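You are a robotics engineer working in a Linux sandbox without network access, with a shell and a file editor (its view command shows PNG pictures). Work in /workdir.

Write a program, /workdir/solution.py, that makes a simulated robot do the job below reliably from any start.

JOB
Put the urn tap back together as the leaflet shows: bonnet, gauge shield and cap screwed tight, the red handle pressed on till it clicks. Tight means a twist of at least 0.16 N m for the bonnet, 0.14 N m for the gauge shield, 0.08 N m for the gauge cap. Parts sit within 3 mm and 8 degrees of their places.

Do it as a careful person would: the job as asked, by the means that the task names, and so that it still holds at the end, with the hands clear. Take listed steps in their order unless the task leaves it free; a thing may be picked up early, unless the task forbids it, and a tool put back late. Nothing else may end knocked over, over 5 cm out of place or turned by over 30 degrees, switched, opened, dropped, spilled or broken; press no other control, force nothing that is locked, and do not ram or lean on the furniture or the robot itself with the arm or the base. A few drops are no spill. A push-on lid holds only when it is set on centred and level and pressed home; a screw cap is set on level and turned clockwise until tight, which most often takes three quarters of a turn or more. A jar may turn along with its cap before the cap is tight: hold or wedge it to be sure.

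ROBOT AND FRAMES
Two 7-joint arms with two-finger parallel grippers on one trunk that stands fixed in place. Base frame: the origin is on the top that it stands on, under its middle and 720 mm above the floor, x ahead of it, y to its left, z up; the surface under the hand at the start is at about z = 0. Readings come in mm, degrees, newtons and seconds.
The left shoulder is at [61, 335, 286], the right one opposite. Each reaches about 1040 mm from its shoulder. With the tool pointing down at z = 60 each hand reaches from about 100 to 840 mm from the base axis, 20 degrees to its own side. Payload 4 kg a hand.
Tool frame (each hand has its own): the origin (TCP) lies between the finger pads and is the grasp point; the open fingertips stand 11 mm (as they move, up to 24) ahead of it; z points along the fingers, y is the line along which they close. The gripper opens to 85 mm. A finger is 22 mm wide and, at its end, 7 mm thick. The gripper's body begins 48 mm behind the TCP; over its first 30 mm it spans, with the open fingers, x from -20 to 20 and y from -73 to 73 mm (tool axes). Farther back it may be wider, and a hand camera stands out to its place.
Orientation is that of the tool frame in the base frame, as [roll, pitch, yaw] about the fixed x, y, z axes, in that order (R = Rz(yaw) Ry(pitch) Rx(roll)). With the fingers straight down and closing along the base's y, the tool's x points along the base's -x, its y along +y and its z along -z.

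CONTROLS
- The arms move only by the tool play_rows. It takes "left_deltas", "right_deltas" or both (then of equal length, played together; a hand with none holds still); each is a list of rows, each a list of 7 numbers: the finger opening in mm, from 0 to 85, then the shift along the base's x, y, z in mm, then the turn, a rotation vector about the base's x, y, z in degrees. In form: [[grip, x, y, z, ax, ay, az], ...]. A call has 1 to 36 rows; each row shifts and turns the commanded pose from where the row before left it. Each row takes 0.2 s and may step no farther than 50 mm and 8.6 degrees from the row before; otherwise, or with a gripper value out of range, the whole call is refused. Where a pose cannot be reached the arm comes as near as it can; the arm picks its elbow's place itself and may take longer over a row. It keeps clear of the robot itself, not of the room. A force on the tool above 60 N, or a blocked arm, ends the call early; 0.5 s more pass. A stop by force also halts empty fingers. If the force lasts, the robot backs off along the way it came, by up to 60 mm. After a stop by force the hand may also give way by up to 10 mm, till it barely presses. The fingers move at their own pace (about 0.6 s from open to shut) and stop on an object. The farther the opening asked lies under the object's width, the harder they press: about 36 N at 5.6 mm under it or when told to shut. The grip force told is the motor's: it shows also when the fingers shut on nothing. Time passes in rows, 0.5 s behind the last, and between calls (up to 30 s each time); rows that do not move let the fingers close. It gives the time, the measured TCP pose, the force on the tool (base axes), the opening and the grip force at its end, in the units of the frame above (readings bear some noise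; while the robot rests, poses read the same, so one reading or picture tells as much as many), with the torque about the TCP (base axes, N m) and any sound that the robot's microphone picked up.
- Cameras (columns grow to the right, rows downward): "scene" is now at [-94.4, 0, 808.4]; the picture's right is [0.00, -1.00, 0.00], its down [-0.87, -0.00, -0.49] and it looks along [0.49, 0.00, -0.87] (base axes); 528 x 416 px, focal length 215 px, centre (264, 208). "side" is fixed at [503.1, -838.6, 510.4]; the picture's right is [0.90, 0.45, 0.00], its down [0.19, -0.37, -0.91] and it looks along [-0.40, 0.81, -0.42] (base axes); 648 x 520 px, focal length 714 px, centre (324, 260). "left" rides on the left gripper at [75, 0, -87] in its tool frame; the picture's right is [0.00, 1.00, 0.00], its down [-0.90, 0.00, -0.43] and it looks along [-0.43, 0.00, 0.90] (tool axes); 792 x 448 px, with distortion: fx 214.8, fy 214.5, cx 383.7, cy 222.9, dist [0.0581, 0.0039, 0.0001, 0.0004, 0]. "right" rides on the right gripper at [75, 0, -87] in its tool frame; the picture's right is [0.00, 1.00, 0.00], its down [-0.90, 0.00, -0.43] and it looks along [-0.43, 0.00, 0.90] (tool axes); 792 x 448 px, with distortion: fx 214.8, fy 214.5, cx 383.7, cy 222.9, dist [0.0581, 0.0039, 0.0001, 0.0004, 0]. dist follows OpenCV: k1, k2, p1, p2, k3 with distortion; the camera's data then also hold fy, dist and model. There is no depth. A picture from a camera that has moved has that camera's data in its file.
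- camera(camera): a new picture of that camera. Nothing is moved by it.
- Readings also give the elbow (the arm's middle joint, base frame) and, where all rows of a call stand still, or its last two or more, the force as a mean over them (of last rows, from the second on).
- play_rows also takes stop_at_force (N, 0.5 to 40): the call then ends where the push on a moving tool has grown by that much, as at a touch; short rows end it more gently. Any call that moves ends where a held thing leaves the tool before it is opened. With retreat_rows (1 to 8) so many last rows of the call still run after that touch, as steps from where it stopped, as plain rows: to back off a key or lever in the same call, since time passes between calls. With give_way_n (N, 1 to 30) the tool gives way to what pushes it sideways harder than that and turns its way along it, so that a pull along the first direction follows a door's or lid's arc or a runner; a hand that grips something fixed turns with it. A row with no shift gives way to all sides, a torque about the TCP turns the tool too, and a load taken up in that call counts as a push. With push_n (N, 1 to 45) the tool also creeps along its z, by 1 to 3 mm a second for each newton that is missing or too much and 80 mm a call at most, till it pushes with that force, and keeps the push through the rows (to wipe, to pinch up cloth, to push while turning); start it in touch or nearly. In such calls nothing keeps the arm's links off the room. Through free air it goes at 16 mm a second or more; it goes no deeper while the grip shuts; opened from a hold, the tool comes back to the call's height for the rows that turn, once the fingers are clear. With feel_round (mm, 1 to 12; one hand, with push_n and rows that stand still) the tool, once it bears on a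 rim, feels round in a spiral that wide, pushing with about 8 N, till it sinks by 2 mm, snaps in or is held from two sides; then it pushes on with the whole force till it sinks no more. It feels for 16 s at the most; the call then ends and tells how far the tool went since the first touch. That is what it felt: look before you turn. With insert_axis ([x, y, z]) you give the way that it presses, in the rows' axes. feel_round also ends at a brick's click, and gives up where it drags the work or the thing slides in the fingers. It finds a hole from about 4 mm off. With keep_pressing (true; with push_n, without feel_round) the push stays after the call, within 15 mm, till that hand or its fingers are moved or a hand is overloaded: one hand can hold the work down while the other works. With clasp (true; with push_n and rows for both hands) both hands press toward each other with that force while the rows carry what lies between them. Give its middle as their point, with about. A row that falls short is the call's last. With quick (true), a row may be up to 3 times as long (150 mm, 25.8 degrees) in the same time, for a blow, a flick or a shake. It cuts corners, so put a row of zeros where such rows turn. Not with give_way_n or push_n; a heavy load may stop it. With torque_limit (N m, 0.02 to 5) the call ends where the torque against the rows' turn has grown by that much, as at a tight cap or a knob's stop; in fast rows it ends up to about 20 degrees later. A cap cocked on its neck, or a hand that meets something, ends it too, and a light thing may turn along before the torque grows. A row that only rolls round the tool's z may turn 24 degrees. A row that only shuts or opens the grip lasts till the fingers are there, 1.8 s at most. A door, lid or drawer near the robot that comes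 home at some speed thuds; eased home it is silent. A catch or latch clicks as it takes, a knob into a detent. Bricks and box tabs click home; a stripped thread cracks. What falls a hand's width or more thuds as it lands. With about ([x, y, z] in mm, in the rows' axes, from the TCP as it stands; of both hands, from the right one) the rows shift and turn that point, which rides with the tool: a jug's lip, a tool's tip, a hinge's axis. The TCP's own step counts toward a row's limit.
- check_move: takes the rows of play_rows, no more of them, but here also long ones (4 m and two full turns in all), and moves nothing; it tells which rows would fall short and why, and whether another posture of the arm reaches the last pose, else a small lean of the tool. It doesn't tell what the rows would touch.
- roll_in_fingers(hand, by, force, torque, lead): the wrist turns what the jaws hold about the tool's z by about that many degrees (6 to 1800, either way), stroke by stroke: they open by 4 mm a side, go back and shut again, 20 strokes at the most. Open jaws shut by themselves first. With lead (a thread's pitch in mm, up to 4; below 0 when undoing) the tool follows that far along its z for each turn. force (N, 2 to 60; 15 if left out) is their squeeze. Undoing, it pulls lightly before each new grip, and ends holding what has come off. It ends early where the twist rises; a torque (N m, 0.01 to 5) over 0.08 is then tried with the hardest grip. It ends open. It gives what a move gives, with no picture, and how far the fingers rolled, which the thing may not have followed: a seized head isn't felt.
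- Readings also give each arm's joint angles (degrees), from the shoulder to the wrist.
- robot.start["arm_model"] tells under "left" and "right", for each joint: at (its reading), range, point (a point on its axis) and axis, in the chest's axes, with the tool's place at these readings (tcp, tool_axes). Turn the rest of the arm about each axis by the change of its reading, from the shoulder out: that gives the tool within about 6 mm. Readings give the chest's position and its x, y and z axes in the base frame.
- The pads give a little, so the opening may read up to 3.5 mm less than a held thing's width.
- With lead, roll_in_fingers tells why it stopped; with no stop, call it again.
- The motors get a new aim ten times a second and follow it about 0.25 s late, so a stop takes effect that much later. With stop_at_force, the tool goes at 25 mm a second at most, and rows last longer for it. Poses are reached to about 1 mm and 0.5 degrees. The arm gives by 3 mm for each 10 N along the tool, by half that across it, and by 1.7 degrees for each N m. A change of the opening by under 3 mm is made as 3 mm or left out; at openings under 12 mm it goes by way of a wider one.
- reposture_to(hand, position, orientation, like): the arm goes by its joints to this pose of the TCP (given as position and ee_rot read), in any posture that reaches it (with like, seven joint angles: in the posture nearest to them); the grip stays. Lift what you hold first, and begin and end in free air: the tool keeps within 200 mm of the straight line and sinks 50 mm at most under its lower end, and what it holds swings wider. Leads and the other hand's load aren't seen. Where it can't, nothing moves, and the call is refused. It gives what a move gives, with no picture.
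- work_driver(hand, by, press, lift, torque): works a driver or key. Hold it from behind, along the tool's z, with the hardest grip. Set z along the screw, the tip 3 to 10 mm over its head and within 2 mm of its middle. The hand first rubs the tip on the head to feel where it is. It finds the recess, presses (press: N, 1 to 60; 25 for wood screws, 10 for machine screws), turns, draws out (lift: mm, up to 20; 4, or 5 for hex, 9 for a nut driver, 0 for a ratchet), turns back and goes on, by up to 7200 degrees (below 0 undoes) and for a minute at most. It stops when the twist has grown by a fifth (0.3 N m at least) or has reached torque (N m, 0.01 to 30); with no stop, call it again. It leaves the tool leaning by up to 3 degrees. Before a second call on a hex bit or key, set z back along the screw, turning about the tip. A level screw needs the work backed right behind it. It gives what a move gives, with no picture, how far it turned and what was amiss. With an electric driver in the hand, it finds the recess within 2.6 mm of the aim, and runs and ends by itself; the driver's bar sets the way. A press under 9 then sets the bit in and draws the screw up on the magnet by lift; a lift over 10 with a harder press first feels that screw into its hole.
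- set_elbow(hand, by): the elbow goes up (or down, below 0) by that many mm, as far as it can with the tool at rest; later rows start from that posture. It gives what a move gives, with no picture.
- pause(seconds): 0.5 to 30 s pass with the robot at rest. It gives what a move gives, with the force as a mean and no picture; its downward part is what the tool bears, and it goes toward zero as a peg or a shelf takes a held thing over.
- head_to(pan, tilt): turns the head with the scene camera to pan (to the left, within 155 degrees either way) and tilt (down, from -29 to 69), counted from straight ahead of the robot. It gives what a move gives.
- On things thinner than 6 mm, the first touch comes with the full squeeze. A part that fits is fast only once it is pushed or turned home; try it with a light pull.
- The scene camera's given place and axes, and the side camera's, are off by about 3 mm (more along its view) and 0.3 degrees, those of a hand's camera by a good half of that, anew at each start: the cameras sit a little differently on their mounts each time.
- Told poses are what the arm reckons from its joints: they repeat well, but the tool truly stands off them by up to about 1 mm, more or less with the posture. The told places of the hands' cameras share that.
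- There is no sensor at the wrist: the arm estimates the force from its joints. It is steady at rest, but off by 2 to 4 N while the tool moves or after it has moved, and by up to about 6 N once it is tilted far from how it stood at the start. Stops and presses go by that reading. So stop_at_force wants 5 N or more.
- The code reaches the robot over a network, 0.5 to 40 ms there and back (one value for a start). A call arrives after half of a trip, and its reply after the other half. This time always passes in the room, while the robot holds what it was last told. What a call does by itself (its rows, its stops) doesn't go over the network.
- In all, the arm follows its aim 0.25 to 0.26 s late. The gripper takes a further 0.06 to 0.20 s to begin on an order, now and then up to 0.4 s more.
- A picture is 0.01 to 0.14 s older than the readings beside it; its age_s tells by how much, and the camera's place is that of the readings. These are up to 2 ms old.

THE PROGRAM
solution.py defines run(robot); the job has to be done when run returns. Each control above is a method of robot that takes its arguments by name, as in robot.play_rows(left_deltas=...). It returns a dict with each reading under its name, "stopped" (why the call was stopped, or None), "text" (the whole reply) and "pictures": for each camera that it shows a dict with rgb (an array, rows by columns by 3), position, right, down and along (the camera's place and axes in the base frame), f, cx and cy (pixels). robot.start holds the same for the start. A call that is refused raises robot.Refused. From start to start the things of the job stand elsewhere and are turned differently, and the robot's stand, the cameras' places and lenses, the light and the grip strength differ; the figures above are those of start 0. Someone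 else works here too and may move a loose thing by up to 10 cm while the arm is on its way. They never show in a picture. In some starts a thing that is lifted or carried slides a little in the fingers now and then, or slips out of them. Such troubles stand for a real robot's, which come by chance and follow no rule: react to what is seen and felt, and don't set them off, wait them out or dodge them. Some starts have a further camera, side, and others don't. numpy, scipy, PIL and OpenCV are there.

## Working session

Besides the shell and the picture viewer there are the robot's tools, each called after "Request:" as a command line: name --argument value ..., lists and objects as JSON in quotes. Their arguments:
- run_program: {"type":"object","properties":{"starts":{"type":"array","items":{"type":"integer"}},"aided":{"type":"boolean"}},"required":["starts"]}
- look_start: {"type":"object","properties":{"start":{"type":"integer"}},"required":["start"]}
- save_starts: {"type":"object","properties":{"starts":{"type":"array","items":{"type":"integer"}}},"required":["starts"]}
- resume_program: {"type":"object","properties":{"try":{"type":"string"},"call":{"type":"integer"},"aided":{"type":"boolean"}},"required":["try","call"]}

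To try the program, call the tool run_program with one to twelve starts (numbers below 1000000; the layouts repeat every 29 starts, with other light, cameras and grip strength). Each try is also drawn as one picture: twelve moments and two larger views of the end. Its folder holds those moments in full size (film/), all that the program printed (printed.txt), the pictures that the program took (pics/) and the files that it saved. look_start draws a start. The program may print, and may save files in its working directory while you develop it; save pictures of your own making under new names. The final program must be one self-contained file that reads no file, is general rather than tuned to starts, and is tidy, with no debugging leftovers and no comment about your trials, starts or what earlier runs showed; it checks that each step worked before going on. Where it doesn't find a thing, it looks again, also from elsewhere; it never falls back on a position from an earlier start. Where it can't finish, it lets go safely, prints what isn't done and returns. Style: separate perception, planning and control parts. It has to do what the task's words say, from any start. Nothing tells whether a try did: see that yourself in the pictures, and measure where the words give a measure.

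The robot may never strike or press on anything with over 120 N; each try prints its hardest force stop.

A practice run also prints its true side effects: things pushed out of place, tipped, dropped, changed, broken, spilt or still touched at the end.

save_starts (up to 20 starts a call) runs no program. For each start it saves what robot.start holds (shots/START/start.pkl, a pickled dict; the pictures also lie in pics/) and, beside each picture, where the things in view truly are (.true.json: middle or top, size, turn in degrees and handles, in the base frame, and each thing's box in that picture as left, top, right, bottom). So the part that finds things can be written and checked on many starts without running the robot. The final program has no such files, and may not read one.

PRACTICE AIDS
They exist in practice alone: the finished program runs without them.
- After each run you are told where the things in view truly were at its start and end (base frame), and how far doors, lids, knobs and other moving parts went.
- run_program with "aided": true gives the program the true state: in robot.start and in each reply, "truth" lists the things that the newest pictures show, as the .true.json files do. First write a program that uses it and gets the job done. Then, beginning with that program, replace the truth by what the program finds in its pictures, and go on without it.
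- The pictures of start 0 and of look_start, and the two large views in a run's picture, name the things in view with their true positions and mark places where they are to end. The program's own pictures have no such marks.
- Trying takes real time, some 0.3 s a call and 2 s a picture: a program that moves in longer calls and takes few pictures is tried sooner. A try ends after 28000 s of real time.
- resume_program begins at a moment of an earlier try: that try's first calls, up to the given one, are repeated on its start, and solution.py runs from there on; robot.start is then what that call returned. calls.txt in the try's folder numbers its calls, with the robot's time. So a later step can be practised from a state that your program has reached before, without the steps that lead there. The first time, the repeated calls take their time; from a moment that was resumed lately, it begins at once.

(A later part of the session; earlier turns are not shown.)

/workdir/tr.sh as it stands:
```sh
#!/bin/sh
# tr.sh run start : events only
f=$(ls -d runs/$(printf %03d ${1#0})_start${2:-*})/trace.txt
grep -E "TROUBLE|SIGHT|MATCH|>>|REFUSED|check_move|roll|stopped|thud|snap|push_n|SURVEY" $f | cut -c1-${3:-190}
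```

```bash
cd /workdir && cat src/f_colour.py src/e_fit.py src/h_kin.py; ls -la runs/*/rec.pkl | awk '{print $5/1e6,$9}' | tr '\n' ';'
```

```text
def ramp(values, low, high):
    return np.clip((values - low) / (high - low), 0, 1)


def tints(view):
    """Red and blue over green, and lightness, of each pixel: logarithms, counted from those of the green mat."""
    logs = np.log(cv2.GaussianBlur(view.rgb.astype(np.float32), (0, 0), 0.7) + 8)
    tint = np.dstack([logs[..., 0] - logs[..., 1], logs[..., 2] - logs[..., 1], logs[..., 1]])
    sample = tint[::3, ::3].reshape(-1, 3)
    green = -sample[:, :2].mean(1)
    sample = sample[(green > 0.08) & (green < 0.3) & (abs(sample[:, 0] - sample[:, 1]) < 0.35) & (sample[:, 2] > 4.3)]
    if len(sample) < 50:
        return tint - np.float32([-0.12, -0.18, 4.95])
    counts, *bins = np.histogram2d(sample[:, 0], sample[:, 1], 40, [[-0.5, 0.3]] * 2)
    peak = np.unravel_index(ndimage.gaussian_filter(counts, 1).argmax(), counts.shape)
    near = np.hypot(*(sample[:, :2] - [bins[0][peak[0]], bins[1][peak[1]]]).T) < 0.08
    return tint - np.median(sample[near], 0)


def likeness(view, colour):
    """How well each pixel fits a colour, from 0 to 255."""
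    if "tints" not in view.cache:
        view.cache["tints"] = np.float16(tints(view))
    if colour not in view.cache:
        red, blue, light = np.moveaxis(np.float32(view.cache["tints"]), -1, 0)
        strength, hue = np.hypot(red, blue), np.degrees(np.arctan2(blue, red))
        grey = ramp(np.hypot(red - 0.17, blue - 0.08), 0.22, 0.12) * ramp(strength, 0.06, 0.13)
        if colour in HUES:
            middle, spread, least = HUES[colour]
            like = ramp(abs(wrap(hue - middle)), 1.4 * spread, spread) * ramp(strength, 0.6 * least, least)
        elif colour == "mat":
            like = (strength < 0.09) & (light > -0.7)
        elif colour == "bare":
            wood = (np.hypot(red - 0.36, blue + 0.1) < 0.14) & (abs(light) < 0.6)
            like = np.maximum(likeness(view, "mat") > 0, cv2.morphologyEx(np.uint8(wood), cv2.MORPH_OPEN, np.ones((9, 9))))
        else:
            like = dict(black=grey * ramp(light, -0.25, -0.55), white=grey * ramp(light, -0.05, 0.15),
                        metal=np.maximum(grey * ramp(light, -1.0, -0.5), ramp(light, 0.25, 0.45) * (strength < 0.35)),
                        glass=ramp(light - cv2.medianBlur(np.uint8(np.clip(light * 100 + 128, 0, 255)), 41) / 100 + 1.28,
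                                   0.02, 0.08) * (strength < 0.2))[colour]
        view.cache[colour] = np.uint8(255 * np.float32(like))
    return view.cache[colour]


HUES = dict(blue=(140, 14, 0.35), green=(220, 20, 0.35), red=(4, 13, 0.55), orange=(-40, 14, 0.5),
            yellow=(-70, 11, 0.45), navy=(100, 25, 0.25), rust=(-20, 22, 0.5))  # hue, its spread, least strength


def sampled(view, colour, points):
    """Likeness to a colour (0 to 1) where points appear, and whether they do."""
    pixels = view.project(points).astype(np.float32)
    flat = pixels.reshape(-1, pixels.shape[-2], 2)
    shown = cv2.remap(1 - view.covered, flat, None, cv2.INTER_NEAREST).reshape(pixels.shape[:-1]) > 0
    return cv2.remap(likeness(view, colour), flat, None, cv2.INTER_LINEAR).reshape(shown.shape) / 255 * shown, shown


CELL = 2.5
GROUND = np.moveaxis(np.mgrid[-130:650:CELL, -620:720:CELL, 0:1], 0, -1)[:, :, 0]


def cell_of(points):
    """Row and column in a map of the table."""
    cells = np.round((np.asarray(points)[..., :2] - GROUND[0, 0, :2]) / CELL).astype(int)
    return tuple(np.moveaxis(np.clip(cells, 0, np.array(GROUND.shape[:2]) - 1), -1, 0))


def colour_map(views, colour, level):
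    """A map of the table: how much the views agree that there is this colour at this height."""
    total, weights = 0.0, 1e-9
    for view in views:
        like, shown = sampled(view, colour, GROUND + level * Z)
        weight = shown * (300 / np.linalg.norm(GROUND - view.pose.p, axis=-1)) ** 4
        total, weights = total + like * weight, weights + weight
    return np.float32(total / weights)


def bare_map(views, level):
    """A map of the table: 1 where some view sees bare table through this height, 0 where none does, a half where unseen."""
    bare, shown = np.any([np.array(sampled(view, "bare", GROUND + level * Z)) > 0.5 for view in views], axis=0)
    return np.float32(np.where(shown, bare, 0.5))


@dataclass
class Match:
    """A fitted pose, and how well the pictures bear it out."""
    pose: Pose
    score: float = 0.0  # the share of the shape's edges that are seen
    edges: int = 0  # how many edge points were looked for
    colour: float = 0.0  # the share of its silhouette that has its colour
    footprint: float = 0.0  # how well its patch on the table's map stands out

    @property
    def evidence(self):
        return self.edges * (self.score - 0.35)

    @property
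    def convincing(self):
        """Edges and colour bear it out, or the edges do so well that the colour may be lost in glare."""
        return self.score > 0.27 and self.colour > 0.25 or self.score > 0.7 and self.colour > 0.05


def fit(shape, guess, views, spread, pivot=np.zeros(3), axes=np.eye(3), reaches=(4, 3, 2, 1.5, 1.2, 1.2)):
    """Move a shape until its edges lie on those in the pictures.

    spread tells how far the guess may be off: three shifts along axes, and three turns about them at the shape's pivot.
    """
    centre, state = guess.apply(pivot), np.zeros(6)
    spread = np.maximum(np.array(spread, float), 1e-3)
    pose, score = guess, 0.0
    for reach in reaches:
        slopes, offsets, clarity = [], [], []
        for view in views:
            points, tangents = shape.edges(pose.local(view.pose.p))
            wanted = view.shows(pose.apply(points))
            if wanted.sum() < 6:
                continue
            points = pose.apply(points[wanted])
            pixels, normals = view.normals(points, tangents[wanted] @ pose.R.T)
            offset, clear = view.nearest_edges(pixels, normals, reach)
            push = np.column_stack([((view.project(points + 0.1 * a) - pixels) * normals).sum(1) / 0.1 for a in axes.T])
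            lever = np.radians((points - pose.apply(pivot)) @ axes)
            slopes.append(np.hstack([push, np.cross(lever, push)]))
            offsets.append(offset)
            clarity.append(clear)
        if not slopes:
            return Match(guess)
        slopes, offsets, clarity = np.vstack(slopes), np.concatenate(offsets), np.concatenate(clarity)
        step, noise = np.zeros(6), 0.25 ** 2 * max(len(offsets) / 25, 1)
        for _ in range(4):
            weights = clarity / (1 + ((offsets - slopes @ step) / max(reach / 3, 0.4)) ** 2) ** 2 / noise
            step = np.linalg.solve(slopes.T @ (slopes * weights[:, None]) + np.diag(spread ** -2),
                                   slopes.T @ (weights * offsets) - state / spread ** 2)
        state += step
        spin = Rotation.from_rotvec(np.radians(axes @ state[3:])).as_matrix()
        pose = guess.turned(spin, centre).shifted(axes @ state[:3])
        score = np.mean((abs(offsets - slopes @ step) < 0.7) * np.minimum(2 * clarity, 1))
    return Match(pose, score, len(offsets))


def shift_search(shape, guesses, views, shifts):
    """The guess, with one of the shifts added, whose edges lie best on those in the pictures."""
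    best, found = -1.0, guesses[0]
    for guess in guesses:
        total, count = np.zeros((2, len(shifts)))
        for view in views:
            points, tangents = (a[::len(a) // 140 + 1] for a in shape.edges(guess.local(view.pose.p)))
            if len(points) < 6:
                continue
            _, normals = view.normals(guess.apply(points), tangents @ guess.R.T)
            pixels = view.project(guess.apply(points) + shifts[:, None])
            shown = view.open_at(pixels)
            total += (np.sqrt(np.minimum(view.steepness(pixels, normals), 16)) * shown).sum(1)
            count += shown.sum(1)
        merit = total / (count + 0.15 * count.max() + 1)
        if merit.max() > best:
            best, found = merit.max(), guess.shifted(shifts[merit.argmax()])
    return found


def level_shifts(reach, step):
    steps = np.arange(-int(reach / step), int(reach / step) + 1) * step
    shifts = np.array([[x, y, 0] for x in steps for y in steps])
    return shifts[np.linalg.norm(shifts, axis=1) <= reach]


def camera_mount(picture, tool):
    """Where a hand's camera sits on its tool, from the outline of the open fingers in its picture."""
    view = View(picture, tool.inverse() @ View.told_pose(picture))
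    edges = joined(line_samples(a * side, b * side, np.linalg.norm(b - a) / 8.5)
                   for a, b in FINGER_EDGES for side in ([1, 1, 1], [1, -1, 1]))
    outline = SimpleNamespace(edges=lambda eye: edges)
    shifts = np.mgrid[-5:6, -5:6, -5:6].reshape(3, -1).T
    _, normals = view.normals(*edges)
    sharp = np.minimum(view.steepness(view.project(edges[0] + shifts[:, None]), normals), 20).mean(1)
    match = fit(outline, at(*shifts[sharp.argmax()]), [view], [3, 3, 3, 0.15, 0.15, 0.15], pivot=view.pose.p,
                reaches=(3, 2, 1.5, 1.5))
    return match.pose.inverse() @ view.pose


# ======================================================================================
# Planning
# ======================================================================================


class ArmModel:
    """Kinematics of one seven-joint arm, for many postures at a time."""

    def __init__(self, description, chest):
        self.reference = np.array(description["at"], float)
        self.low, self.high = np.array(description["range"], float).T
        self.points = chest.apply(description["point"])
        self.axes = unit(np.array(description["axis"], float) @ chest.R.T)
        self.tool = chest @ Pose(np.array(description["tcp"], float),
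                                 Rotation.from_matrix(np.array(description["tool_axes"]).T).as_matrix())
        points, axes, _, _ = (a[0] for a in self.forward(np.zeros((1, 7))))
        self.foot = points[0] * [1, 1, 0]
        self.shoulder = np.array([*points[0, :2], points[1, 2]])
        self.upper, self.fore = points[3, 2] - points[1, 2], points[5, 2] - points[3, 2]
        self.stretched = self.forward(np.zeros((1, 7)))[3][0]
        self.hand = self.forward(np.zeros((1, 7)))[2][0, 2] - points[5, 2]
        self.signs, self.side = np.sign(axes[:, 1] + axes[:, 2]), np.sign(self.foot[1])

    def forward(self, q):
        """Joint places, joint axes, tool places and tool axes of postures q (n by 7)."""
        q = np.radians(np.atleast_2d(q) - self.reference)
        R, p = np.broadcast_to(np.eye(3), (len(q), 3, 3)), np.zeros((len(q), 3))
        points, axes = [], []
        for j in range(7):
            points.append(R @ self.points[j] + p)
            axes.append(R @ self.axes[j])
            K = np.cross(np.eye(3), self.axes[j])
            R = R @ (np.eye(3) + np.sin(q[:, j, None, None]) * K + (1 - np.cos(q[:, j, None, None])) * (K @ K))
            p = points[-1] - R @ self.points[j]
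        return np.stack(points, 1), np.stack(axes, 1), R @ self.tool.p + p, R @ self.tool.R

    def links(self, q):
        """Convex pieces that enclose the upper arm and the forearm."""
        joints = self.forward(q)[0][0]
        ball = 55 * unit(np.array([corner for corner in product((-1, 0, 1), repeat=3) if any(corner)]))
        places = np.vstack([np.linspace(self.shoulder, joints[3], 5), np.linspace(joints[3], joints[5], 5)])
        return [np.vstack([a + ball, b + ball]) for a, b in zip(places, places[1:])]

    def follow(self, q, p, R, rounds=4):
        """Postures near q that put the tool at places p with axes R, and whether they do."""
        q, lever = np.array(np.atleast_2d(q), float), 200.0
        for n in range(rounds + 1):
            points, axes, at, has = self.forward(q)
            spin = Rotation.from_matrix(R @ has.transpose(0, 2, 1)).as_rotvec()
            error = np.hstack([p - at, lever * spin])
            if n == rounds:
                return q, np.linalg.norm(error, axis=1) < 1.5
            J = np.concatenate([np.cross(axes, at[:, None] - points), lever * axes], 2)
            weights = np.linalg.solve(J.transpose(0, 2, 1) @ J + 25.0 * np.eye(6), error[..., None])
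            q += np.degrees((J @ weights)[..., 0])

    def sweep(self, q, poses):
        """Points from mid upper arm to wrist, while the joints take the least way from posture q through tool poses."""
        postures = accumulate(poses, lambda q, pose: self.follow(q, pose.p, pose.R, rounds=2)[0][0], initial=q)
        _, shoulder, _, elbow, _, wrist, _ = np.moveaxis(self.forward(list(postures))[0], 1, 0)
        return np.concatenate([np.linspace(shoulder, elbow, 6)[3:], np.linspace(elbow, wrist, 7)[1:-1]])

    def solve(self, p, R):
        """Postures for tool places p and axes R, with the elbow at its highest, and whether they reach them."""
        wrist = p - self.hand * R[:, :, 2] - self.shoulder
        span = np.linalg.norm(wrist, axis=1, keepdims=True)
        ahead = unit(wrist)
        outward = np.cross(ahead, unit(np.cross(Z, ahead)))
        along = np.clip((self.upper ** 2 - self.fore ** 2 + span ** 2) / (2 * span), -self.upper, self.upper)
        upper = unit(ahead * along + outward * np.sqrt(np.maximum(self.upper ** 2 - along ** 2, 1.0)))
        fore = unit(wrist - upper * self.upper)
        q, frame = np.zeros((len(p), 7)), np.broadcast_to(np.eye(3), R.shape)
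        for j, link in ((0, upper), (2, fore), (4, R[:, :, 2])):
            v = np.einsum("nji,nj->ni", frame, link)
            q[:, j], q[:, j + 1] = np.arctan2(v[:, 1], v[:, 0]), np.arccos(np.clip(v[:, 2], -1, 1))
            frame = frame @ Rotation.from_euler("ZY", q[:, j:j + 2]).as_matrix()
        rest = frame.transpose(0, 2, 1) @ R @ self.stretched.T
        q[:, 6] = np.arctan2(rest[:, 1, 0], rest[:, 0, 0])
        q, reached = self.follow(np.degrees(q) * self.signs, p, R)
        return wrap(q), reached

    def polar(self, pose, twist_near=0.0):
        """A tool pose as the arm has it: the wrist's bearing and distance, the tool's height, lean (two) and twist."""
        wrist = pose.p - self.hand * pose.axis - self.foot
        R = turn(Z, -bearing(wrist)) @ pose.R
        lean = Rotation.from_matrix(swing(-Z, R[:, 2]))
        twist = twist_near + wrap(bearing(lean.inv().apply(R[:, 0])) - twist_near)
        return np.array([bearing(wrist), np.hypot(*wrist[:2]), pose.p[2], *lean.as_rotvec(degrees=True)[:2], twist])

    def unpolar(self, polar):
        way, distance, height, *lean, twist = polar
        R = turn(Z, way) @ Rotation.from_rotvec([*lean, 0], degrees=True).as_matrix() @ tool_down(twist)
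        return Pose((self.foot + distance * heading(way) + self.hand * R[:, 2]) * [1, 1, 0] + height * Z, R)

    def arc(self, start, end, twist_near=0.0):
        """Poses from start to end that go round the arm's foot and do not wind up the wrist."""
        a, b = self.polar(start, twist_near), self.polar(end)
        n = int(np.ceil(max(abs(b - a) / [15, 150, 150, 20, 20, 30]) + 1e-6))
        return [self.unpolar(a + (b - a) * k / n) for k in range(1, n + 1)]

    def station(self, way, distance, height, twist):
        """A pose with the fingers straight down; way and twist count outward, to the arm's own side."""
        return self.unpolar([self.side * way, distance, height, 0, 0, self.side * twist])

    def strain(self, poses):
        """How awkward each of some tool poses is for the arm; infinite where it is out of reach."""
        q, reached = self.solve(np.array([pose.p for pose in poses]), np.array([pose.R for pose in poses]))
        way, distance, twist = np.array([self.polar(pose) for pose in poses])[:, [0, 1, 5]].T
        fine = reached & (abs(q[:, 1::2]) < self.high[1::2] - 4).all(1) & (abs(twist) < 165) & (abs(self.side * way - 10) < 145)
        return np.where(fine, (twist / 110) ** 2 + (twist / 150) ** 12 + (way / 120) ** 12 + ((distance - 420) / 260) ** 2, np.inf)
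30.3227 runs/028_start0/rec.pkl;30.6724 runs/032_start1/rec.pkl;0.005468 runs/032_start7/rec.pkl;31.9211 runs/033_start0/rec.pkl;34.0315 runs/033_start7/rec.pkl;23.5541 runs/034_start24/rec.pkl;3.76544 runs/040_start24/rec.pkl;0.004678 runs/041_start24/rec.pkl;0.002759 runs/042_start24/rec.pkl;0.005795 runs/044_start27/rec.pkl;
```

```bash
cd /workdir && grep -B14 -A3 "TROUBLE in assemble a pose is out of reach" runs/043_start21/trace.txt | cut -c1-330; echo ======; grep -B9 -A2 "TROUBLE in assemble a pose is out of reach" runs/043_start4/trace.txt | cut -c1-330
```

```text
316  555.0 r play (12, array([ 50.9, -15.4,   0. ]))  -> [431.3 211.1  73.8] F [ 0.2  1.  -1.3] w 20.0 31.2 q [58, 60, 8, 52, -8, 69, -9]   
317  555.9 r play (2, array([  0. ,   0. , -13.2]))  -> [431.  211.3  60.6] F [ 0.6 -0.1 -0.9] w 20.0 30.6 q [58, 61, 8, 52, -8, 67, -9]   
318  555.9 PIC 39 right
318  555.9 E32 SIGHT_LOAD 1.2s handle slid False 0.57 0.56 held [-11.9   0.   13.8] ax [56.6 -0.   8.7] | [440.2 219.8  43. ] tilt 99 yaw 42 TRUE [441.0, 221.0, 44.0] tilt 99 (n318)
319  557.9 r play (1, array([  0.,   0., -15.]))  -> [430.3 211.9  47. ] F [ 1.8  1.1 -0.7] w 20.0 31.0 q [59, 62, 10, 53, -10, 66, -8]   
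320  559.8 r play (7, array([  0. ,   0. , -20.3])) {'stop_at_force': 6.0} -> [430.7 211.2  25.5] F [ 0.2  1.7 -1.4] w 20.0 30.8 q [59, 63, 10, 54, -10, 64, -8]   
321  560.7 r play (1, array([0., 0., 0.]))  -> [430.7 211.2  25.5] F [ 0.2  1.6 -1.1] w 31.4 0.1 q [59, 63, 10, 54, -10, 64, -8]   
322  562.6 r play (7, array([ 0.,  0., 55.]))  -> [430.7 211.2  81.1] F [ 0.3  0.6 -3. ] w 31.4 0.0 q [59, 59, 10, 52, -9, 70, -9]   
323  562.6 check_move NO right hand would fall short: row 1 (row 1: joint 4, 6 at its end (1 is at the shoulder); short by 20.0 mm and 0.0 degrees; another posture of the arm reaches th
324  562.6 check_move NO right hand would fall short: row 1, 2 (row 1: joint 4, 6 at its end (1 is at the shoulder); short by 70.0 mm and 0.0 degrees; another posture of the arm reaches
325  562.6 check_move NO right hand would fall short: row 1, 2, 3, 4 (row 1: joint 4, 6 at its end (1 is at the shoulder); short by 120.0 mm and 0.0 degrees; another posture of the arm 
326  562.6 check_move NO right hand would fall short: row 1, 2 (row 1: joint 4, 6 at its end (1 is at the shoulder); short by 60.0 mm and 0.0 degrees; another posture of the arm reaches
327  571.1 TEXT head pan, tilt: [9.0, 67.1]
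327  571.1 r play (20, array([  0. ,   0. , 289.3]))  -> [429.3 209.8 318.7] F [ 0.1  1.4 -1.6] w 31.4 0.0 q [57, 61, 61, 2, -60, 117, -13]   
327  571.1 !! TROUBLE in assemble a pose is out of reach
327  571.1 >> recover 
328  571.8 r play (1, array([0., 0., 0.]))  -> [429.4 209.8 318.6] F [ 0.   1.3 -1.8] w 31.4 0.1 q [57, 61, 61, 2, -60, 117, -13]   
328  571.8 >> assemble =================== handle
======
506  840.8 r play (1, array([0., 0., 4.]))  -> [183.1  77.   31.1] F [ 0.8 -0.3 -2.1] w 23.9 40.5 q [64, 68, -30, 65, 28, 95, -10]   
507  842.1 r play (4, array([ 1.8, 28.9, 34.4]))  -> [184.8 106.1  66. ] F [-0.6  1.1 -2.5] w 23.9 41.0 q [66, 69, -30, 56, 27, 103, -7]   
507  842.1 >> set_down 
508  842.1 PIC 72 right
508  842.1 E65 SIGHT_LOAD 0.6s shield slid False 0.55 0.60 held [-60.6   0.   64.8] ax [ 45.8   0.  -34.5] | [182.3  66.   53. ] tilt 93 yaw 86 TRUE [182.0, 68.0, 52.0] tilt 93 (n508)
510  845.3 r play (7, array([  0.,   0., 100.]))  -> [185.  106.3 165.7] F [ 1.   0.7 -2. ] w 23.9 41.5 q [67, 61, -31, 52, 24, 113, -5]   
511  850.6 TEXT head pan, tilt: [-4.9, 59.4]
511  850.6 r play (20, array([-60.4,  24.7,   0. ]))  -> [128.1 128.3 165.8] F [ 0.2  0.4 -3.6] w 23.9 41.2 q [98, 47, -19, 91, 55, 86, -141]   
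511  850.6 !! TROUBLE in set_down a pose is out of reach
511  850.6 !! TROUBLE in assemble a pose is out of reach
511  850.6 >> recover 
511  850.6 >> set_down 
```

```bash
cd /workdir && awk '$1>=36 && $1<=215' runs/043_start19/trace.txt | grep -E "TROUBLE|SIGHT|>>|TEXT|check_move|SURVEY|stopped|repo|set_ " | cut -c1-200 | head -70; grep -B3 "TROUBLE in [a-z_]* a pose is out of reach" runs/043_start19/trace.txt | cut -c1-200;  grep -B8 "TROUBLE in take the fingers did not" runs/043_start19/trace.txt | cut -c1-200
```

```text
 40   57.4 E0 SURVEY 16.6s tap (array([229.8, -11.8,  -0. ]), np.float64(-90.7)) block [291.7 143.1   0.1]
 45   89.6 >> take left cost 1.6 lean 0
 46   89.6 E1 SIGHT 0.3s cup [ 307.5 -328.6   11.1] tilt 0 yaw -0 TRUE [308.0, -330.0, 11.0] tilt 0 (n46)
 48   91.9 E2 SIGHT 0.9s cup [ 307.4 -328.7   10.1] tilt 0 yaw 0 TRUE [308.0, -330.0, 11.0] tilt 0 (n48)
 52   99.4 !! TROUBLE in take the fingers did not close on it
 52   99.4 !! TROUBLE in assemble the fingers did not close on it
 52   99.4 >> recover 
 54  101.5 >> inspect 
 55  101.5 check_move NO left hand would fall short: row 1 (row 1: joint 4 at its end (1 is at the shoulder); short by 34.0 mm and 0.0 degrees; another posture of the arm reaches the la
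 56  101.5 check_move NO left hand would fall short: row 1 (row 1: joint 4 at its end (1 is at the shoulder); short by 55.0 mm and 0.0 degrees; another posture of the arm reaches the la
 57  101.5 check_move NO left hand would fall short: row 1 (row 1: joint 4 at its end (1 is at the shoulder); short by 34.0 mm and 0.0 degrees; another posture of the arm reaches the la
 58  101.5 check_move NO left hand would fall short: row 1 (row 1: joint 4 at its end (1 is at the shoulder); short by 55.0 mm and 0.0 degrees; another posture of the arm reaches the la
 59  101.5 check_move NO left hand would fall short: row 1 (row 1: joint 4 at its end (1 is at the shoulder); short by 34.0 mm and 0.0 degrees; another posture of the arm reaches the la
 60  101.5 check_move NO left hand would fall short: row 1 (row 1: joint 4 at its end (1 is at the shoulder); short by 55.0 mm and 0.0 degrees; another posture of the arm reaches the la
 61  101.5 check_move NO left hand would fall short: row 1 (row 1: joint 4 at its end (1 is at the shoulder); short by 34.0 mm and 0.0 degrees; another posture of the arm reaches the la
 62  101.5 check_move NO left hand would fall short: row 1 (row 1: joint 4 at its end (1 is at the shoulder); short by 55.0 mm and 0.0 degrees; another posture of the arm reaches the la
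 63  101.5 check_move NO left hand would fall short: row 1 (row 1: joint 4 at its end (1 is at the shoulder); short by 34.0 mm and 0.0 degrees; another posture of the arm reaches the la
 64  101.5 check_move NO left hand would fall short: row 1 (row 1: joint 4 at its end (1 is at the shoulder); short by 55.0 mm and 0.0 degrees; another posture of the arm reaches the la
 65  101.5 check_move NO left hand would fall short: row 1 (row 1: joint 4 at its end (1 is at the shoulder); short by 34.0 mm and 0.0 degrees; another posture of the arm reaches the la
 66  101.5 check_move NO left hand would fall short: row 1 (row 1: joint 4 at its end (1 is at the shoulder); short by 55.0 mm and 0.0 degrees; another posture of the arm reaches the la
 67  101.5 check_move NO left hand would fall short: row 1 (row 1: joint 4 at its end (1 is at the shoulder); short by 34.0 mm and 0.0 degrees; another posture of the arm reaches the la
 68  101.5 check_move NO left hand would fall short: row 1 (row 1: joint 4 at its end (1 is at the shoulder); short by 55.0 mm and 0.0 degrees; another posture of the arm reaches the la
 69  101.5 check_move NO left hand would fall short: row 1 (row 1: joint 4 at its end (1 is at the shoulder); short by 34.0 mm and 0.0 degrees; another posture of the arm reaches the la
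 70  101.5 check_move NO left hand would fall short: row 1 (row 1: joint 4 at its end (1 is at the shoulder); short by 55.0 mm and 0.0 degrees; another posture of the arm reaches the la
 71  101.5 check_move NO left hand would fall short: row 1 (row 1: joint 4 at its end (1 is at the shoulder); short by 34.0 mm and 0.0 degrees; another posture of the arm reaches the la
 72  101.5 check_move NO left hand would fall short: row 1 (row 1: joint 4 at its end (1 is at the shoulder); short by 55.0 mm and 0.0 degrees; another posture of the arm reaches the la
 73  101.5 check_move NO left hand would fall short: row 1 (row 1: joint 4 at its end (1 is at the shoulder); short by 34.0 mm and 0.0 degrees; another posture of the arm reaches the la
 74  101.5 check_move NO left hand would fall short: row 1 (row 1: joint 4 at its end (1 is at the shoulder); short by 55.0 mm and 0.0 degrees; another posture of the arm reaches the la
 75  101.5 check_move NO left hand would fall short: row 1 (row 1: joint 4 at its end (1 is at the shoulder); short by 34.0 mm and 0.0 degrees; another posture of the arm reaches the la
 76  101.5 check_move NO left hand would fall short: row 1 (row 1: joint 4 at its end (1 is at the shoulder); short by 55.0 mm and 0.0 degrees; another posture of the arm reaches the la
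 77  101.5 check_move NO left hand would fall short: row 1 (row 1: joint 4 at its end (1 is at the shoulder); short by 34.0 mm and 0.0 degrees; another posture of the arm reaches the la
 78  101.5 check_move NO left hand would fall short: row 1 (row 1: joint 4 at its end (1 is at the shoulder); short by 55.0 mm and 0.0 degrees; another posture of the arm reaches the la
 79  101.5 check_move NO left hand would fall short: row 1 (row 1: joint 4 at its end (1 is at the shoulder); short by 34.0 mm and 0.0 degrees; another posture of the arm reaches the la
 80  101.5 check_move NO left hand would fall short: row 1 (row 1: joint 4 at its end (1 is at the shoulder); short by 55.0 mm and 0.0 degrees; another posture of the arm reaches the la
 81  101.5 check_move NO left hand would fall short: row 1 (row 1: joint 4 at its end (1 is at the shoulder); short by 34.0 mm and 0.0 degrees; another posture of the arm reaches the la
 82  101.5 check_move NO left hand would fall short: row 1 (row 1: joint 4 at its end (1 is at the shoulder); short by 55.0 mm and 0.0 degrees; another posture of the arm reaches the la
 83  101.5 check_move NO left hand would fall short: row 1 (row 1: joint 4 at its end (1 is at the shoulder); short by 34.0 mm and 0.0 degrees; another posture of the arm reaches the la
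 84  101.5 check_move NO left hand would fall short: row 1 (row 1: joint 4 at its end (1 is at the shoulder); short by 55.0 mm and 0.0 degrees; another posture of the arm reaches the la
 85  101.5 check_move NO left hand would fall short: row 1 (row 1: joint 4 at its end (1 is at the shoulder); short by 34.0 mm and 0.0 degrees; another posture of the arm reaches the la
 86  101.5 check_move NO left hand would fall short: row 1 (row 1: joint 4 at its end (1 is at the shoulder); short by 55.0 mm and 0.0 degrees; another posture of the arm reaches the la
 87  101.5 check_move NO left hand would fall short: row 1 (row 1: joint 4 at its end (1 is at the shoulder); short by 34.0 mm and 0.0 degrees; another posture of the arm reaches the la
 88  101.5 check_move NO left hand would fall short: row 1 (row 1: joint 4 at its end (1 is at the shoulder); short by 55.0 mm and 0.0 degrees; another posture of the arm reaches the la
 89  101.5 check_move NO left hand would fall short: row 1 (row 1: joint 4 at its end (1 is at the shoulder); short by 34.0 mm and 0.0 degrees; another posture of the arm reaches the la
 90  101.5 check_move NO left hand would fall short: row 1, 2 (row 1: joint 4 at its end (1 is at the shoulder); short by 55.0 mm and 0.0 degrees; another posture of the arm reaches the
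 91  101.5 check_move NO left hand would fall short: row 1 (row 1: joint 4 at its end (1 is at the shoulder); short by 34.0 mm and 0.0 degrees; another posture of the arm reaches the la
 92  101.5 check_move NO left hand would fall short: row 1, 2 (row 1: joint 4 at its end (1 is at the shoulder); short by 55.0 mm and 0.0 degrees; another posture of the arm reaches the
 93  101.5 check_move NO left hand would fall short: row 1 (row 1: joint 4 at its end (1 is at the shoulder); short by 34.0 mm and 0.0 degrees; another posture of the arm reaches the la
 94  101.5 check_move NO left hand would fall short: row 1, 2 (row 1: joint 4 at its end (1 is at the shoulder); short by 55.0 mm and 0.0 degrees; another posture of the arm reaches the
 95  101.5 check_move NO left hand would fall short: row 1 (row 1: joint 4 at its end (1 is at the shoulder); short by 34.0 mm and 0.0 degrees; another posture of the arm reaches the la
 96  101.5 check_move NO left hand would fall short: row 1, 2 (row 1: joint 4 at its end (1 is at the shoulder); short by 55.0 mm and 0.0 degrees; another posture of the arm reaches the
 97  101.5 check_move NO left hand would fall short: row 1, 2, 3 (row 1: joint 4 at its end (1 is at the shoulder); short by 135.0 mm and 0.0 degrees; another posture of the arm reaches
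 98  101.5 check_move NO left hand would fall short: row 1, 2, 3, 4 (row 1: joint 4 at its end (1 is at the shoulder); short by 185.0 mm and 0.0 degrees; another posture of the arm reac
 99  101.5 check_move NO left hand would fall short: row 1, 2, 3, 4, 5 (row 1: joint 4 at its end (1 is at the shoulder); short by 235.0 mm and 0.0 degrees; another posture of the arm r
100  101.5 check_move NO left hand would fall short: row 1, 2, 3, 4 (row 1: joint 4 at its end (1 is at the shoulder); short by 174.0 mm and 0.0 degrees; another posture of the arm reac
101  108.3 TEXT head pan, tilt: [-5.6, 66.7]
101  108.3 !! TROUBLE in inspect a pose is out of reach
101  108.3 !! TROUBLE in recover a pose is out of reach
101  108.3 >> recover 
102  109.0 >> inspect 
103  109.0 check_move NO left hand would fall short: row 1 (row 1: joint 4 at its end (1 is at the shoulder); short by 22.0 mm and 0.0 degrees; another posture of the arm reaches the la
104  109.0 check_move NO left hand would fall short: row 1 (row 1: joint 4 at its end (1 is at the shoulder); short by 48.0 mm and 0.0 degrees; another posture of the arm reaches the la
105  109.0 check_move NO left hand would fall short: row 1 (row 1: joint 4 at its end (1 is at the shoulder); short by 22.0 mm and 0.0 degrees; another posture of the arm reaches the la
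106  109.0 check_move NO left hand would fall short: row 1 (row 1: joint 4 at its end (1 is at the shoulder); short by 48.0 mm and 0.0 degrees; another posture of the arm reaches the la
107  109.0 check_move NO left hand would fall short: row 1 (row 1: joint 4 at its end (1 is at the shoulder); short by 22.0 mm and 0.0 degrees; another posture of the arm reaches the la
108  109.0 check_move NO left hand would fall short: row 1 (row 1: joint 4 at its end (1 is at the shoulder); short by 48.0 mm and 0.0 degrees; another posture of the arm reaches the la
109  109.0 check_move NO left hand would fall short: row 1 (row 1: joint 4 at its end (1 is at the shoulder); short by 22.0 mm and 0.0 degrees; another posture of the arm reaches the la
110  109.0 check_move NO left hand would fall short: row 1 (row 1: joint 4 at its end (1 is at the shoulder); short by 48.0 mm and 0.0 degrees; another posture of the arm reaches the la
111  109.0 check_move NO left hand would fall short: row 1 (row 1: joint 4 at its end (1 is at the shoulder); short by 22.0 mm and 0.0 degrees; another posture of the arm reaches the la
112  109.0 check_move NO left hand would fall short: row 1 (row 1: joint 4 at its end (1 is at the shoulder); short by 48.0 mm and 0.0 degrees; another posture of the arm reaches the la
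113  109.0 check_move NO left hand would fall short: row 1 (row 1: joint 4 at its end (1 is at the shoulder); short by 22.0 mm and 0.0 degrees; another posture of the arm reaches the la
100  101.5 check_move NO left hand would fall short: row 1, 2, 3, 4 (row 1: joint 4 at its end (1 is at the shoulder); short by 174.0 mm and 0.0 degrees; another posture of the arm reac
101  108.3 TEXT head pan, tilt: [-5.6, 66.7]
101  108.3 l play (20, array([  0. ,   0. , 287.6]))  -> [ 306.9 -327.4  197.6] F [-0.8 -1.6 -0.1] w 33.6 0.1 q [69, 72, -27, 1, 27, 106, 20]   
101  108.3 !! TROUBLE in inspect a pose is out of reach
101  108.3 !! TROUBLE in recover a pose is out of reach
--
148  109.0 check_move NO left hand would fall short: row 1, 2, 3 (row 1: joint 4 at its end (1 is at the shoulder); short by 162.0 mm and 0.0 degrees; another posture of the arm reaches
149  113.8 TEXT head pan, tilt: [-5.6, 66.7]
149  113.8 l play (12, array([  0. ,   0. , 172.4]))  -> [ 306.3 -326.   206.1] F [-0.8  0.5 -0.8] w 33.6 0.1 q [69, 72, -27, 1, 27, 107, 20]   
149  113.8 !! TROUBLE in inspect a pose is out of reach
149  113.8 !! TROUBLE in recover a pose is out of reach
--
196  114.5 check_move NO left hand would fall short: row 1, 2, 3 (row 1: joint 4 at its end (1 is at the shoulder); short by 154.0 mm and 0.0 degrees; another posture of the arm reaches
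197  119.0 TEXT head pan, tilt: [-5.6, 66.7]
197  119.0 l play (11, array([  0. ,   0. , 163.9]))  -> [ 305.8 -324.5  214.4] F [-0.1 -2.   1. ] w 33.6 0.0 q [69, 71, -27, 1, 27, 107, 20]   
197  119.0 !! TROUBLE in inspect a pose is out of reach
197  119.0 !! TROUBLE in recover a pose is out of reach
 46   89.6 E1 SIGHT 0.3s cup [ 307.5 -328.6   11.1] tilt 0 yaw -0 TRUE [308.0, -330.0, 11.0] tilt 0 (n46)
 47   91.9 l play (7, array([ -0.8, -73.9, -15.2]))  -> [ 307.4 -328.3   83.3] F [-0.2 -0.7  0.4] w 35.6 0.1 q [64, 71, -30, 28, 28, 84, 13]   
 48   91.9 PIC 9 left
 48   91.9 E2 SIGHT 0.9s cup [ 307.4 -328.7   10.1] tilt 0 yaw 0 TRUE [308.0, -330.0, 11.0] tilt 0 (n48)
 49   93.7 l play (1, array([-0.1, -0.1, -1. ]))  -> [ 307.7 -328.4   82.5] F [ 0.4 -0.2  1.3] w 35.6 0.1 q [64, 71, -30, 28, 28, 84, 13]   
 50   97.2 l play (15, array([  0.,   0., -45.])) {'stop_at_force': 6.0} -> [ 307.4 -328.6   36.8] F [-1.8  0.1  2.8] w 35.6 0.1 q [63, 74, -29, 31, 28, 79, 12]   
 51   98.1 l play (1, array([0., 0., 0.]))  -> [ 307.6 -328.5   38. ] F [-2.1 -0.5  3. ] w 16.8 0.1 q [63, 74, -29, 31, 28, 79, 12]   
 52   99.4 l play (4, array([0., 0., 0.]))  -> [ 307.5 -328.4   37.8] F [-2.1 -0.5  2.7] w 16.8 0.0 q [63, 74, -29, 31, 28, 79, 12]   
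 52   99.4 !! TROUBLE in take the fingers did not close on it
```

```bash
cd /workdir && grep -B8 -A6 "REFUSED" runs/043_start18/trace.txt | cut -c1-200; for s in 18 23; do echo == $s; grep -B9 "TROUBLE in [a-z_]* the fingers did not" runs/043_start$s/trace.txt | cut -c1-200; done; echo == 26;  sh tr.sh 43 26 200 | awk '/=================== seal/{c++} /=================== tube/{c=0} c>=1'
```

```text
727 1203.2 PIC 117 right
728 1205.1 r play (7, array([ 36.6, -65.5,   0. ]))  -> [266.  -73.9 301.6] F [-0.1  0.2  1.4] w 35.6 0.2 q [107, 5, 61, 105, 176, -73, -106]   
729 1205.1 PIC 118 right
729 1205.1 MATCH score 0.79 col 0.99 off [0.1 0.2 1.2] | [229.9  -8.3 130.8] tilt 1 yaw -91 TRUE [229.0, -9.0, 130.0] tilt 0 (n729)
729 1205.1 E91 SIGHT_FITTED 0.3s shield True | [229.6  -8.2 129.5] tilt 0 yaw -91 TRUE [229.0, -9.0, 130.0] tilt 0 (n729)
729 1205.1 >> assemble =================== cap
731 1212.2 r play (27, array([  34.9, -600.3,    0. ]))  -> [ 300.7 -674.1  301.6] F [0.4 2.2 0.2] w 35.6 0.1 q [-4, 36, 88, 90, 144, -89, -142]   
732 1213.3 r play (3, array([ 0. ,  0. , 28.3]))  -> [ 301.  -673.9  330.3] F [ 1.8 -0.9  0.7] w 35.6 0.1 q [-4, 34, 89, 86, 145, -93, -144]   
733 1213.3 REFUSED reposture_to it found no way there; nothing moved
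733 1213.3 !! TROUBLE in assemble reposture_to was refused: it found no way there; nothing moved
733 1213.3 >> recover 
734 1214.3 r play (1, array([0., 0., 0.]))  -> [ 301.  -673.9  330.2] F [ 1.9 -0.9  0.7] w 43.6 0.1 q [-4, 34, 89, 86, 145, -93, -144]   
734 1214.3 >> assemble =================== cap
736 1214.3 REFUSED reposture_to it found no way there; nothing moved
736 1214.3 !! TROUBLE in assemble reposture_to was refused: it found no way there; nothing moved
736 1214.3 >> recover 
737 1215.7 r play (1, array([0., 0., 0.]))  -> [ 301.  -673.9  330.2] F [ 1.8 -0.7  0.7] w 43.6 0.1 q [-4, 34, 89, 86, 145, -93, -144]   
737 1215.7 >> assemble =================== cap
739 1235.9 r repo   -> [ 301.  -673.7  330.6] F [ 0.   0.4 -0.9] w 43.6 0.0 q [-54, 15, 2, 85, -1, 80, 1]   
740 1237.0 l play (1, array([0., 0., 0.]))  -> [300.8 674.  329.9] F [0.4 2.2 1. ] w 45.2 0.1 q [-57, 15, -2, 84, 1, 80, 0]   
== 18
581  870.2 r play (2, array([0. , 0. , 2.6]))  -> [ 300.7 -674.   330.4] F [0.5 0.2 1.6] w 36.0 0.1 q [-46, 15, 13, 85, -4, 81, 4]   
582  871.1 l play (1, array([0., 0., 0.]))  -> [301.  674.4 330.2] F [-0.4  1.2  2.4] w 35.6 0.0 q [-43, 15, 16, 85, -4, 81, 5]   
584  877.7 l play (29, array([-107.5, -617.1,    0. ]))  -> [192.7  57.5 329.8] F [0.8 0.  1.1] w 35.6 0.0 q [26, 1, -38, 102, 0, 78, -3]   
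585  878.8 l play (3, array([  0. ,   0. , -27.6]))  -> [193.1  57.2 302. ] F [0.7 0.5 1.9] w 35.6 0.0 q [27, 2, -38, 106, 1, 73, -4]   
586  880.7 l play (7, array([ 37.5, -68.8,   0. ]))  -> [231.2 -11.8 302.6] F [-0.4  2.5  2.7] w 35.6 0.0 q [33, 15, -38, 94, 9, 75, -12]   
587  888.4 l play (36, array([   0.1,    0. , -107. ])) {'stop_at_force': 6.0} -> [231.1 -11.1 195.2] F [0.3 1.7 2. ] w 35.6 0.0 q [35, 22, -37, 107, 15, 56, -18]   
588  889.3 l play (2, array([ 0.,  0., -6.])) {'stop_at_force': 6.0} -> [231.2 -11.4 189.3] F [0.1 1.6 1.4] w 35.6 0.1 q [36, 22, -37, 108, 16, 56, -18]   
589  890.4 l play (1, array([0., 0., 0.]))  -> [231.3 -11.4 189.3] F [-0.1  1.7  1.7] w 14.0 35.6 q [36, 22, -37, 108, 16, 56, -18]   
590  891.7 l play (4, array([0., 0., 0.]))  -> [231.3 -11.4 189.3] F [0.  1.6 1.4] w 14.0 35.6 q [36, 22, -37, 108, 16, 56, -18]   
590  891.7 !! TROUBLE in take_back the fingers did not close on it
590  891.7 !! TROUBLE in assemble the fingers did not close on it
== 23
585  899.2 r play (24, array([  91. , -522.1,    0. ]))  -> [ 300.9 -674.6  302.7] F [-0.9  1.1  0.4] w 36.0 0.0 q [-52, 16, 4, 88, -2, 76, 2]   
586  900.3 r play (3, array([ 0. ,  0. , 27.7]))  -> [ 300.6 -673.7  330.2] F [-1.3  2.3  1.4] w 36.0 0.0 q [-52, 15, 5, 84, -2, 81, 2]   
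588  907.6 l play (33, array([ -88.8, -681.1,    0. ]))  -> [211.8  -6.7 330.5] F [ 1.7 -1.3 -1.4] w 35.5 0.0 q [23, 15, -55, 92, 13, 80, -3]   
589  908.7 l play (3, array([  0. ,   0. , -27.7]))  -> [211.8  -6.6 302.7] F [ 0.9  0.9 -0.6] w 35.5 0.0 q [24, 16, -54, 96, 14, 76, -4]   
590  910.4 l play (6, array([ 18.4, -72.7,   0. ]))  -> [230.8 -79.1 303. ] F [-1.3 -0.2 -1.6] w 35.5 0.0 q [35, 27, -50, 83, 20, 80, -10]   
591  918.1 l play (36, array([   0.,    0., -107.])) {'stop_at_force': 6.0} -> [230.5 -79.4 195.6] F [ 0.6 -1.8 -0.1] w 35.5 0.1 q [37, 33, -47, 96, 26, 64, -16]   
592  919.2 l play (2, array([ 0.,  0., -6.])) {'stop_at_force': 6.0} -> [230.5 -78.5 189.4] F [ 0.7 -1.2 -1.3] w 35.5 0.0 q [37, 33, -47, 96, 27, 63, -16]   
593  920.3 l play (1, array([0., 0., 0.]))  -> [230.5 -78.8 189.6] F [ 1.1 -1.1 -1.3] w 14.1 33.0 q [37, 33, -47, 96, 27, 63, -16]   
594  921.6 l play (4, array([0., 0., 0.]))  -> [230.5 -78.8 189.6] F [ 1.1 -1.1 -1.3] w 14.1 32.4 q [37, 33, -47, 96, 27, 63, -16]   
594  921.6 !! TROUBLE in take_back the fingers did not close on it
594  921.6 !! TROUBLE in assemble the fingers did not close on it
== 26
344  656.0 >> assemble =================== seal
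353  680.8 >> take left cost 0.7 lean 0
354  680.8 E44 SIGHT 0.1s seal [ 115.1 -144.3    4.2] tilt 0 yaw -0 TRUE [116.0, -145.0, 4.0] tilt 0 (n354)
356  682.8 E45 SIGHT 0.4s seal [ 115.2 -144.2    2.9] tilt 0 yaw -0 TRUE [116.0, -145.0, 4.0] tilt 0 (n356)
365  696.6 >> lower 
366  696.6 E46 SIGHT_LOAD 0.1s seal slid False 0.50 0.40 held [-0.4  0.  28.3] ax [  0.4   0.  -57.3] | [177.1 -26.5 151.7] tilt 0 yaw 29 TRUE [178.0, -27.0, 154.0] tilt 0 (n366)
368  698.9 E47 SIGHT_LOAD 0.1s seal slid False 0.48 0.57 held [-0.4  0.  28.3] ax [  0.4   0.  -57.3] | [229.6 -80.7 121.6] tilt 0 yaw 29 TRUE [230.0, -81.0, 124.0] tilt 0 (n368)
368  698.9 E48 SIGHT_TARGET 0.2s meets [228.9 -79.4  90.1] rests [228.9 -79.4  86.4] tap [229.7 -11.5   0.1]
379  708.1 E49 SIGHT_LOAD 0.1s seal slid True 0.43 0.72 held [-0.6  0.3 42. ] ax [ -0.   -0.  -57.3] | [229.3 -79.9  78.3] tilt 1 yaw 29 TRUE [230.0, -80.0, 94.0] tilt 0 (n379)
381  710.5 >> inspect 
387  715.3 MATCH score 0.64 col 0.71 off [-1.3  2.2  5.7] | [227.5 -77.2  92. ] tilt 1 yaw -91 TRUE [229.0, -79.0, 91.0] tilt 29 (n387)
387  715.3 E50 SIGHT_FITTED 0.2s seal False | [227.5 -77.2  92. ] tilt 1 yaw -91 TRUE [229.0, -79.0, 91.0] tilt 29 (n387)
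394  723.7 MATCH score 0.51 col 0.54 off [-1.1  1.7  4.8] | [227.7 -77.6  91.1] tilt 1 yaw -91 TRUE [229.0, -79.0, 91.0] tilt 29 (n394)
394  723.7 E51 SIGHT_FITTED 0.2s seal False | [227.7 -77.6  91.1] tilt 1 yaw -91 TRUE [229.0, -79.0, 91.0] tilt 29 (n394)
394  723.7 !! TROUBLE in assemble it does not sit in its place
394  723.7 >> recover 
395  724.6 >> assemble =================== seal
395  724.6 >> take_back 
405  742.0 >> set_down 
406  742.0 E52 SIGHT_LOAD 0.1s seal slid False 0.29 0.45 held [-2.3 -0.  28.4] ax [ -0.8   0.  -57.3] | [226.9 -78.6 109. ] tilt 1 yaw -91 TRUE [229.0, -80.0, 110.0] tilt 20 (n406)
411  747.4 E53 SIGHT_LOAD 0.1s seal slid False 0.16 0.16 held [-2.3 -0.  28.4] ax [ -0.8   0.  -57.3] | [ 290.  -200.4   38.3] tilt 0 yaw -120 TRUE [291.0, -203.0, 40.0] tilt 19 (n411)
420  757.8 >> take left cost 1.0 lean 0
421  757.8 E54 SIGHT 0.1s seal [ 291.7 -204.     4.1] tilt 0 yaw -120 TRUE [292.0, -205.0, 4.0] tilt 0 (n421)
423  759.3 >> take left cost 1.0 lean 0
424  759.3 E55 SIGHT 0.3s seal [ 291.6 -204.2    4.7] tilt 0 yaw -120 TRUE [292.0, -205.0, 4.0] tilt 0 (n424)
426  761.8 E56 SIGHT 0.6s seal [ 291.5 -204.3    3.6] tilt 0 yaw -120 TRUE [292.0, -205.0, 4.0] tilt 0 (n426)
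435  776.2 >> lower 
436  776.2 E57 SIGHT_LOAD 0.1s seal slid False 0.42 0.41 held [-0.5 -0.  28.8] ax [  0.2   0.  -57.3] | [177.1 -25.9 152.3] tilt 0 yaw -76 TRUE [177.0, -26.0, 154.0] tilt 1 (n436)
438  778.5 E58 SIGHT_LOAD 0.1s seal slid False 0.47 0.53 held [-0.5 -0.  28.8] ax [  0.2   0.  -57.3] | [229.4 -79.  121.8] tilt 0 yaw -76 TRUE [230.0, -79.0, 123.0] tilt 1 (n438)
438  778.5 E59 SIGHT_TARGET 0.2s meets [229.4 -79.3  90.6] rests [229.4 -79.3  86.9] tap [230.  -11.7   0.5]
449  787.6 E60 SIGHT_LOAD 0.1s seal slid False 0.55 0.61 held [-0.5 -0.  28.8] ax [  0.2   0.  -57.3] | [229.8 -79.9  92.3] tilt 0 yaw -76 TRUE [230.0, -80.0, 94.0] tilt 1 (n449)
451  790.1 >> inspect 
457  795.2 MATCH score 0.66 col 0.73 off [-1.4  2.   5.2] | [227.7 -77.6  91.5] tilt 1 yaw -91 TRUE [229.0, -79.0, 91.0] tilt 24 (n457)
457  795.2 E61 SIGHT_FITTED 0.2s seal False | [227.7 -77.6  91.5] tilt 1 yaw -91 TRUE [229.0, -79.0, 91.0] tilt 24 (n457)
464  803.8 MATCH score 0.69 col 0.75 off [-0.8  1.7  4.5] | [228.3 -77.9  90.8] tilt 1 yaw -91 TRUE [229.0, -79.0, 91.0] tilt 24 (n464)
464  803.8 E62 SIGHT_FITTED 0.2s seal False | [228.3 -77.9  90.8] tilt 1 yaw -91 TRUE [229.0, -79.0, 91.0] tilt 24 (n464)
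464  803.8 !! TROUBLE in assemble it does not sit in its place
464  803.8 >> recover 
465  804.7 >> assemble =================== seal
465  804.7 >> take_back 
475  822.4 >> set_down 
476  822.4 E63 SIGHT_LOAD 0.1s seal slid False 0.18 0.48 held [-2.3 -0.  29.4] ax [ -0.9   0.  -57.3] | [227.6 -78.2 109.7] tilt 1 yaw -91 TRUE [229.0, -79.0, 110.0] tilt 24 (n476)
481  827.9 E64 SIGHT_LOAD 0.1s seal slid False 0.23 0.37 held [-2.3 -0.  29.4] ax [ -0.9   0.  -57.3] | [ 290.3 -200.6   38.2] tilt 0 yaw -121 TRUE [291.0, -202.0, 38.0] tilt 23 (n481)
483  831.0 l play (7, array([  0. ,   0. , -20.3])) {'stop_at_force': 6.0} -> [ 290.7 -203.1   31.7] F [-0.5  0.6  1.8] w 12.3 22.5 q [50, 59, -35, 74, 35, 58, -14] stopped in row 7 (left hand): the f
490  838.6 >> take left cost 1.0 lean 0
491  838.6 E65 SIGHT 0.2s seal [ 290.7 -203.9    4.2] tilt 0 yaw -121 TRUE [291.0, -204.0, 4.0] tilt 0 (n491)
493  841.0 E66 SIGHT 0.4s seal [ 290.8 -203.9    4. ] tilt 0 yaw -121 TRUE [291.0, -204.0, 4.0] tilt 0 (n493)
503  856.2 >> lower 
504  856.2 E67 SIGHT_LOAD 0.1s seal slid False 0.37 0.44 held [ 0.5  0.  28.1] ax [  0.1   0.  -57.3] | [177.3 -25.9 152.6] tilt 0 yaw -76 TRUE [177.0, -25.0, 153.0] tilt 1 (n504)
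506  858.5 E68 SIGHT_LOAD 0.1s seal slid False 0.38 0.45 held [ 0.5  0.  28.1] ax [  0.1   0.  -57.3] | [228.5 -79.1 122.3] tilt 0 yaw -76 TRUE [228.0, -79.0, 122.0] tilt 1 (n506)
506  858.5 E69 SIGHT_TARGET 0.2s meets [228.9 -79.2  90. ] rests [228.9 -79.2  86.3] tap [229.7 -11.6  -0. ]
516  866.8 E70 SIGHT_LOAD 0.1s seal slid False 0.50 0.51 held [ 0.5  0.  28.1] ax [  0.1   0.  -57.3] | [229.6 -80.1  90.1] tilt 0 yaw -76 TRUE [229.0, -80.0, 90.0] tilt 1 (n516)
518  868.8 >> inspect 
524  873.9 E71 SIGHT_FITTED 0.0s seal True | [228.8 -79.5  70. ] tilt 0 yaw -91 TRUE [230.0, -79.0, 70.0] tilt 0 (n524)
```

```bash
cd /workdir && cat > jab.py <<'E'
import numpy as np
HAND='left'
def run(robot):
    def play(rows,**k):
        r=robot.play_rows(**{HAND+'_deltas':[[0,0,0,z,0,0,0] for z in rows]},**k)
        return r
    def show(tag,r):
        s='%s p %s F %s %s %s'%(tag,r[HAND+'_position'],r[HAND+'_wrist_force'],r.get('heard') or '',(r['stopped'] or '')[:60])
        print(s); return 'snap' in s
    show('touch',play([-3]*8,stop_at_force=6))
    for up,down in ((0,12),(0,14),(0,16),(0,18),(0,20),(0,22),(8,18),(16,18),(24,18)):
        if up: play([up/4]*4)
        r=play([-up-down,0,0]); done=show('up %d down %d'%(up,down),r)
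        play([down/4]*4)
        if done: print(r['text'][-700:]); break
    play([3]*4)
E
cp jab.py solution.py; sed -n 522,526p runs/043_start21/calls.txt; awk '$1>=522 && $1<=525' runs/043_start21/trace.txt | cut -c1-150
```

```text
522 832.6 s play_rows
523 834.1 s play_rows
524 835.2 s play_rows
525 837.2 s play_rows
526 838.5 s play_rows
522  832.6 l play (1, array([0., 0., 0.]))  -> [229.9 -10.9 153.4] F [ 1.2 -1.4  2.2] w 19.6 0.0 q [51, 22, -16, 112, 8, 47, 19]   
523  834.1 l play (5, array([ 0.,  0., 41.]))  -> [229.5 -11.1 194.9] F [ 0.9 -2.1 -0.8] w 19.6 0.1 q [50, 18, -17, 108, 6, 55, 21]   
524  835.2 l play (1, array([0., 0., 0.]))  -> [229.4 -11.3 193.9] F [ 0.9 -2.1  0. ] w 0.0 24.6 q [50, 19, -17, 108, 6, 55, 21]   
525  837.2 l play (8, array([  0.,   0., -22.])) {'stop_at_force': 6.0} -> [229.8 -11.8 181.3] F [ 0.4 -0.6  2.8] w 0.0 25.0 q [50, 20, -17, 109, 7, 5
```

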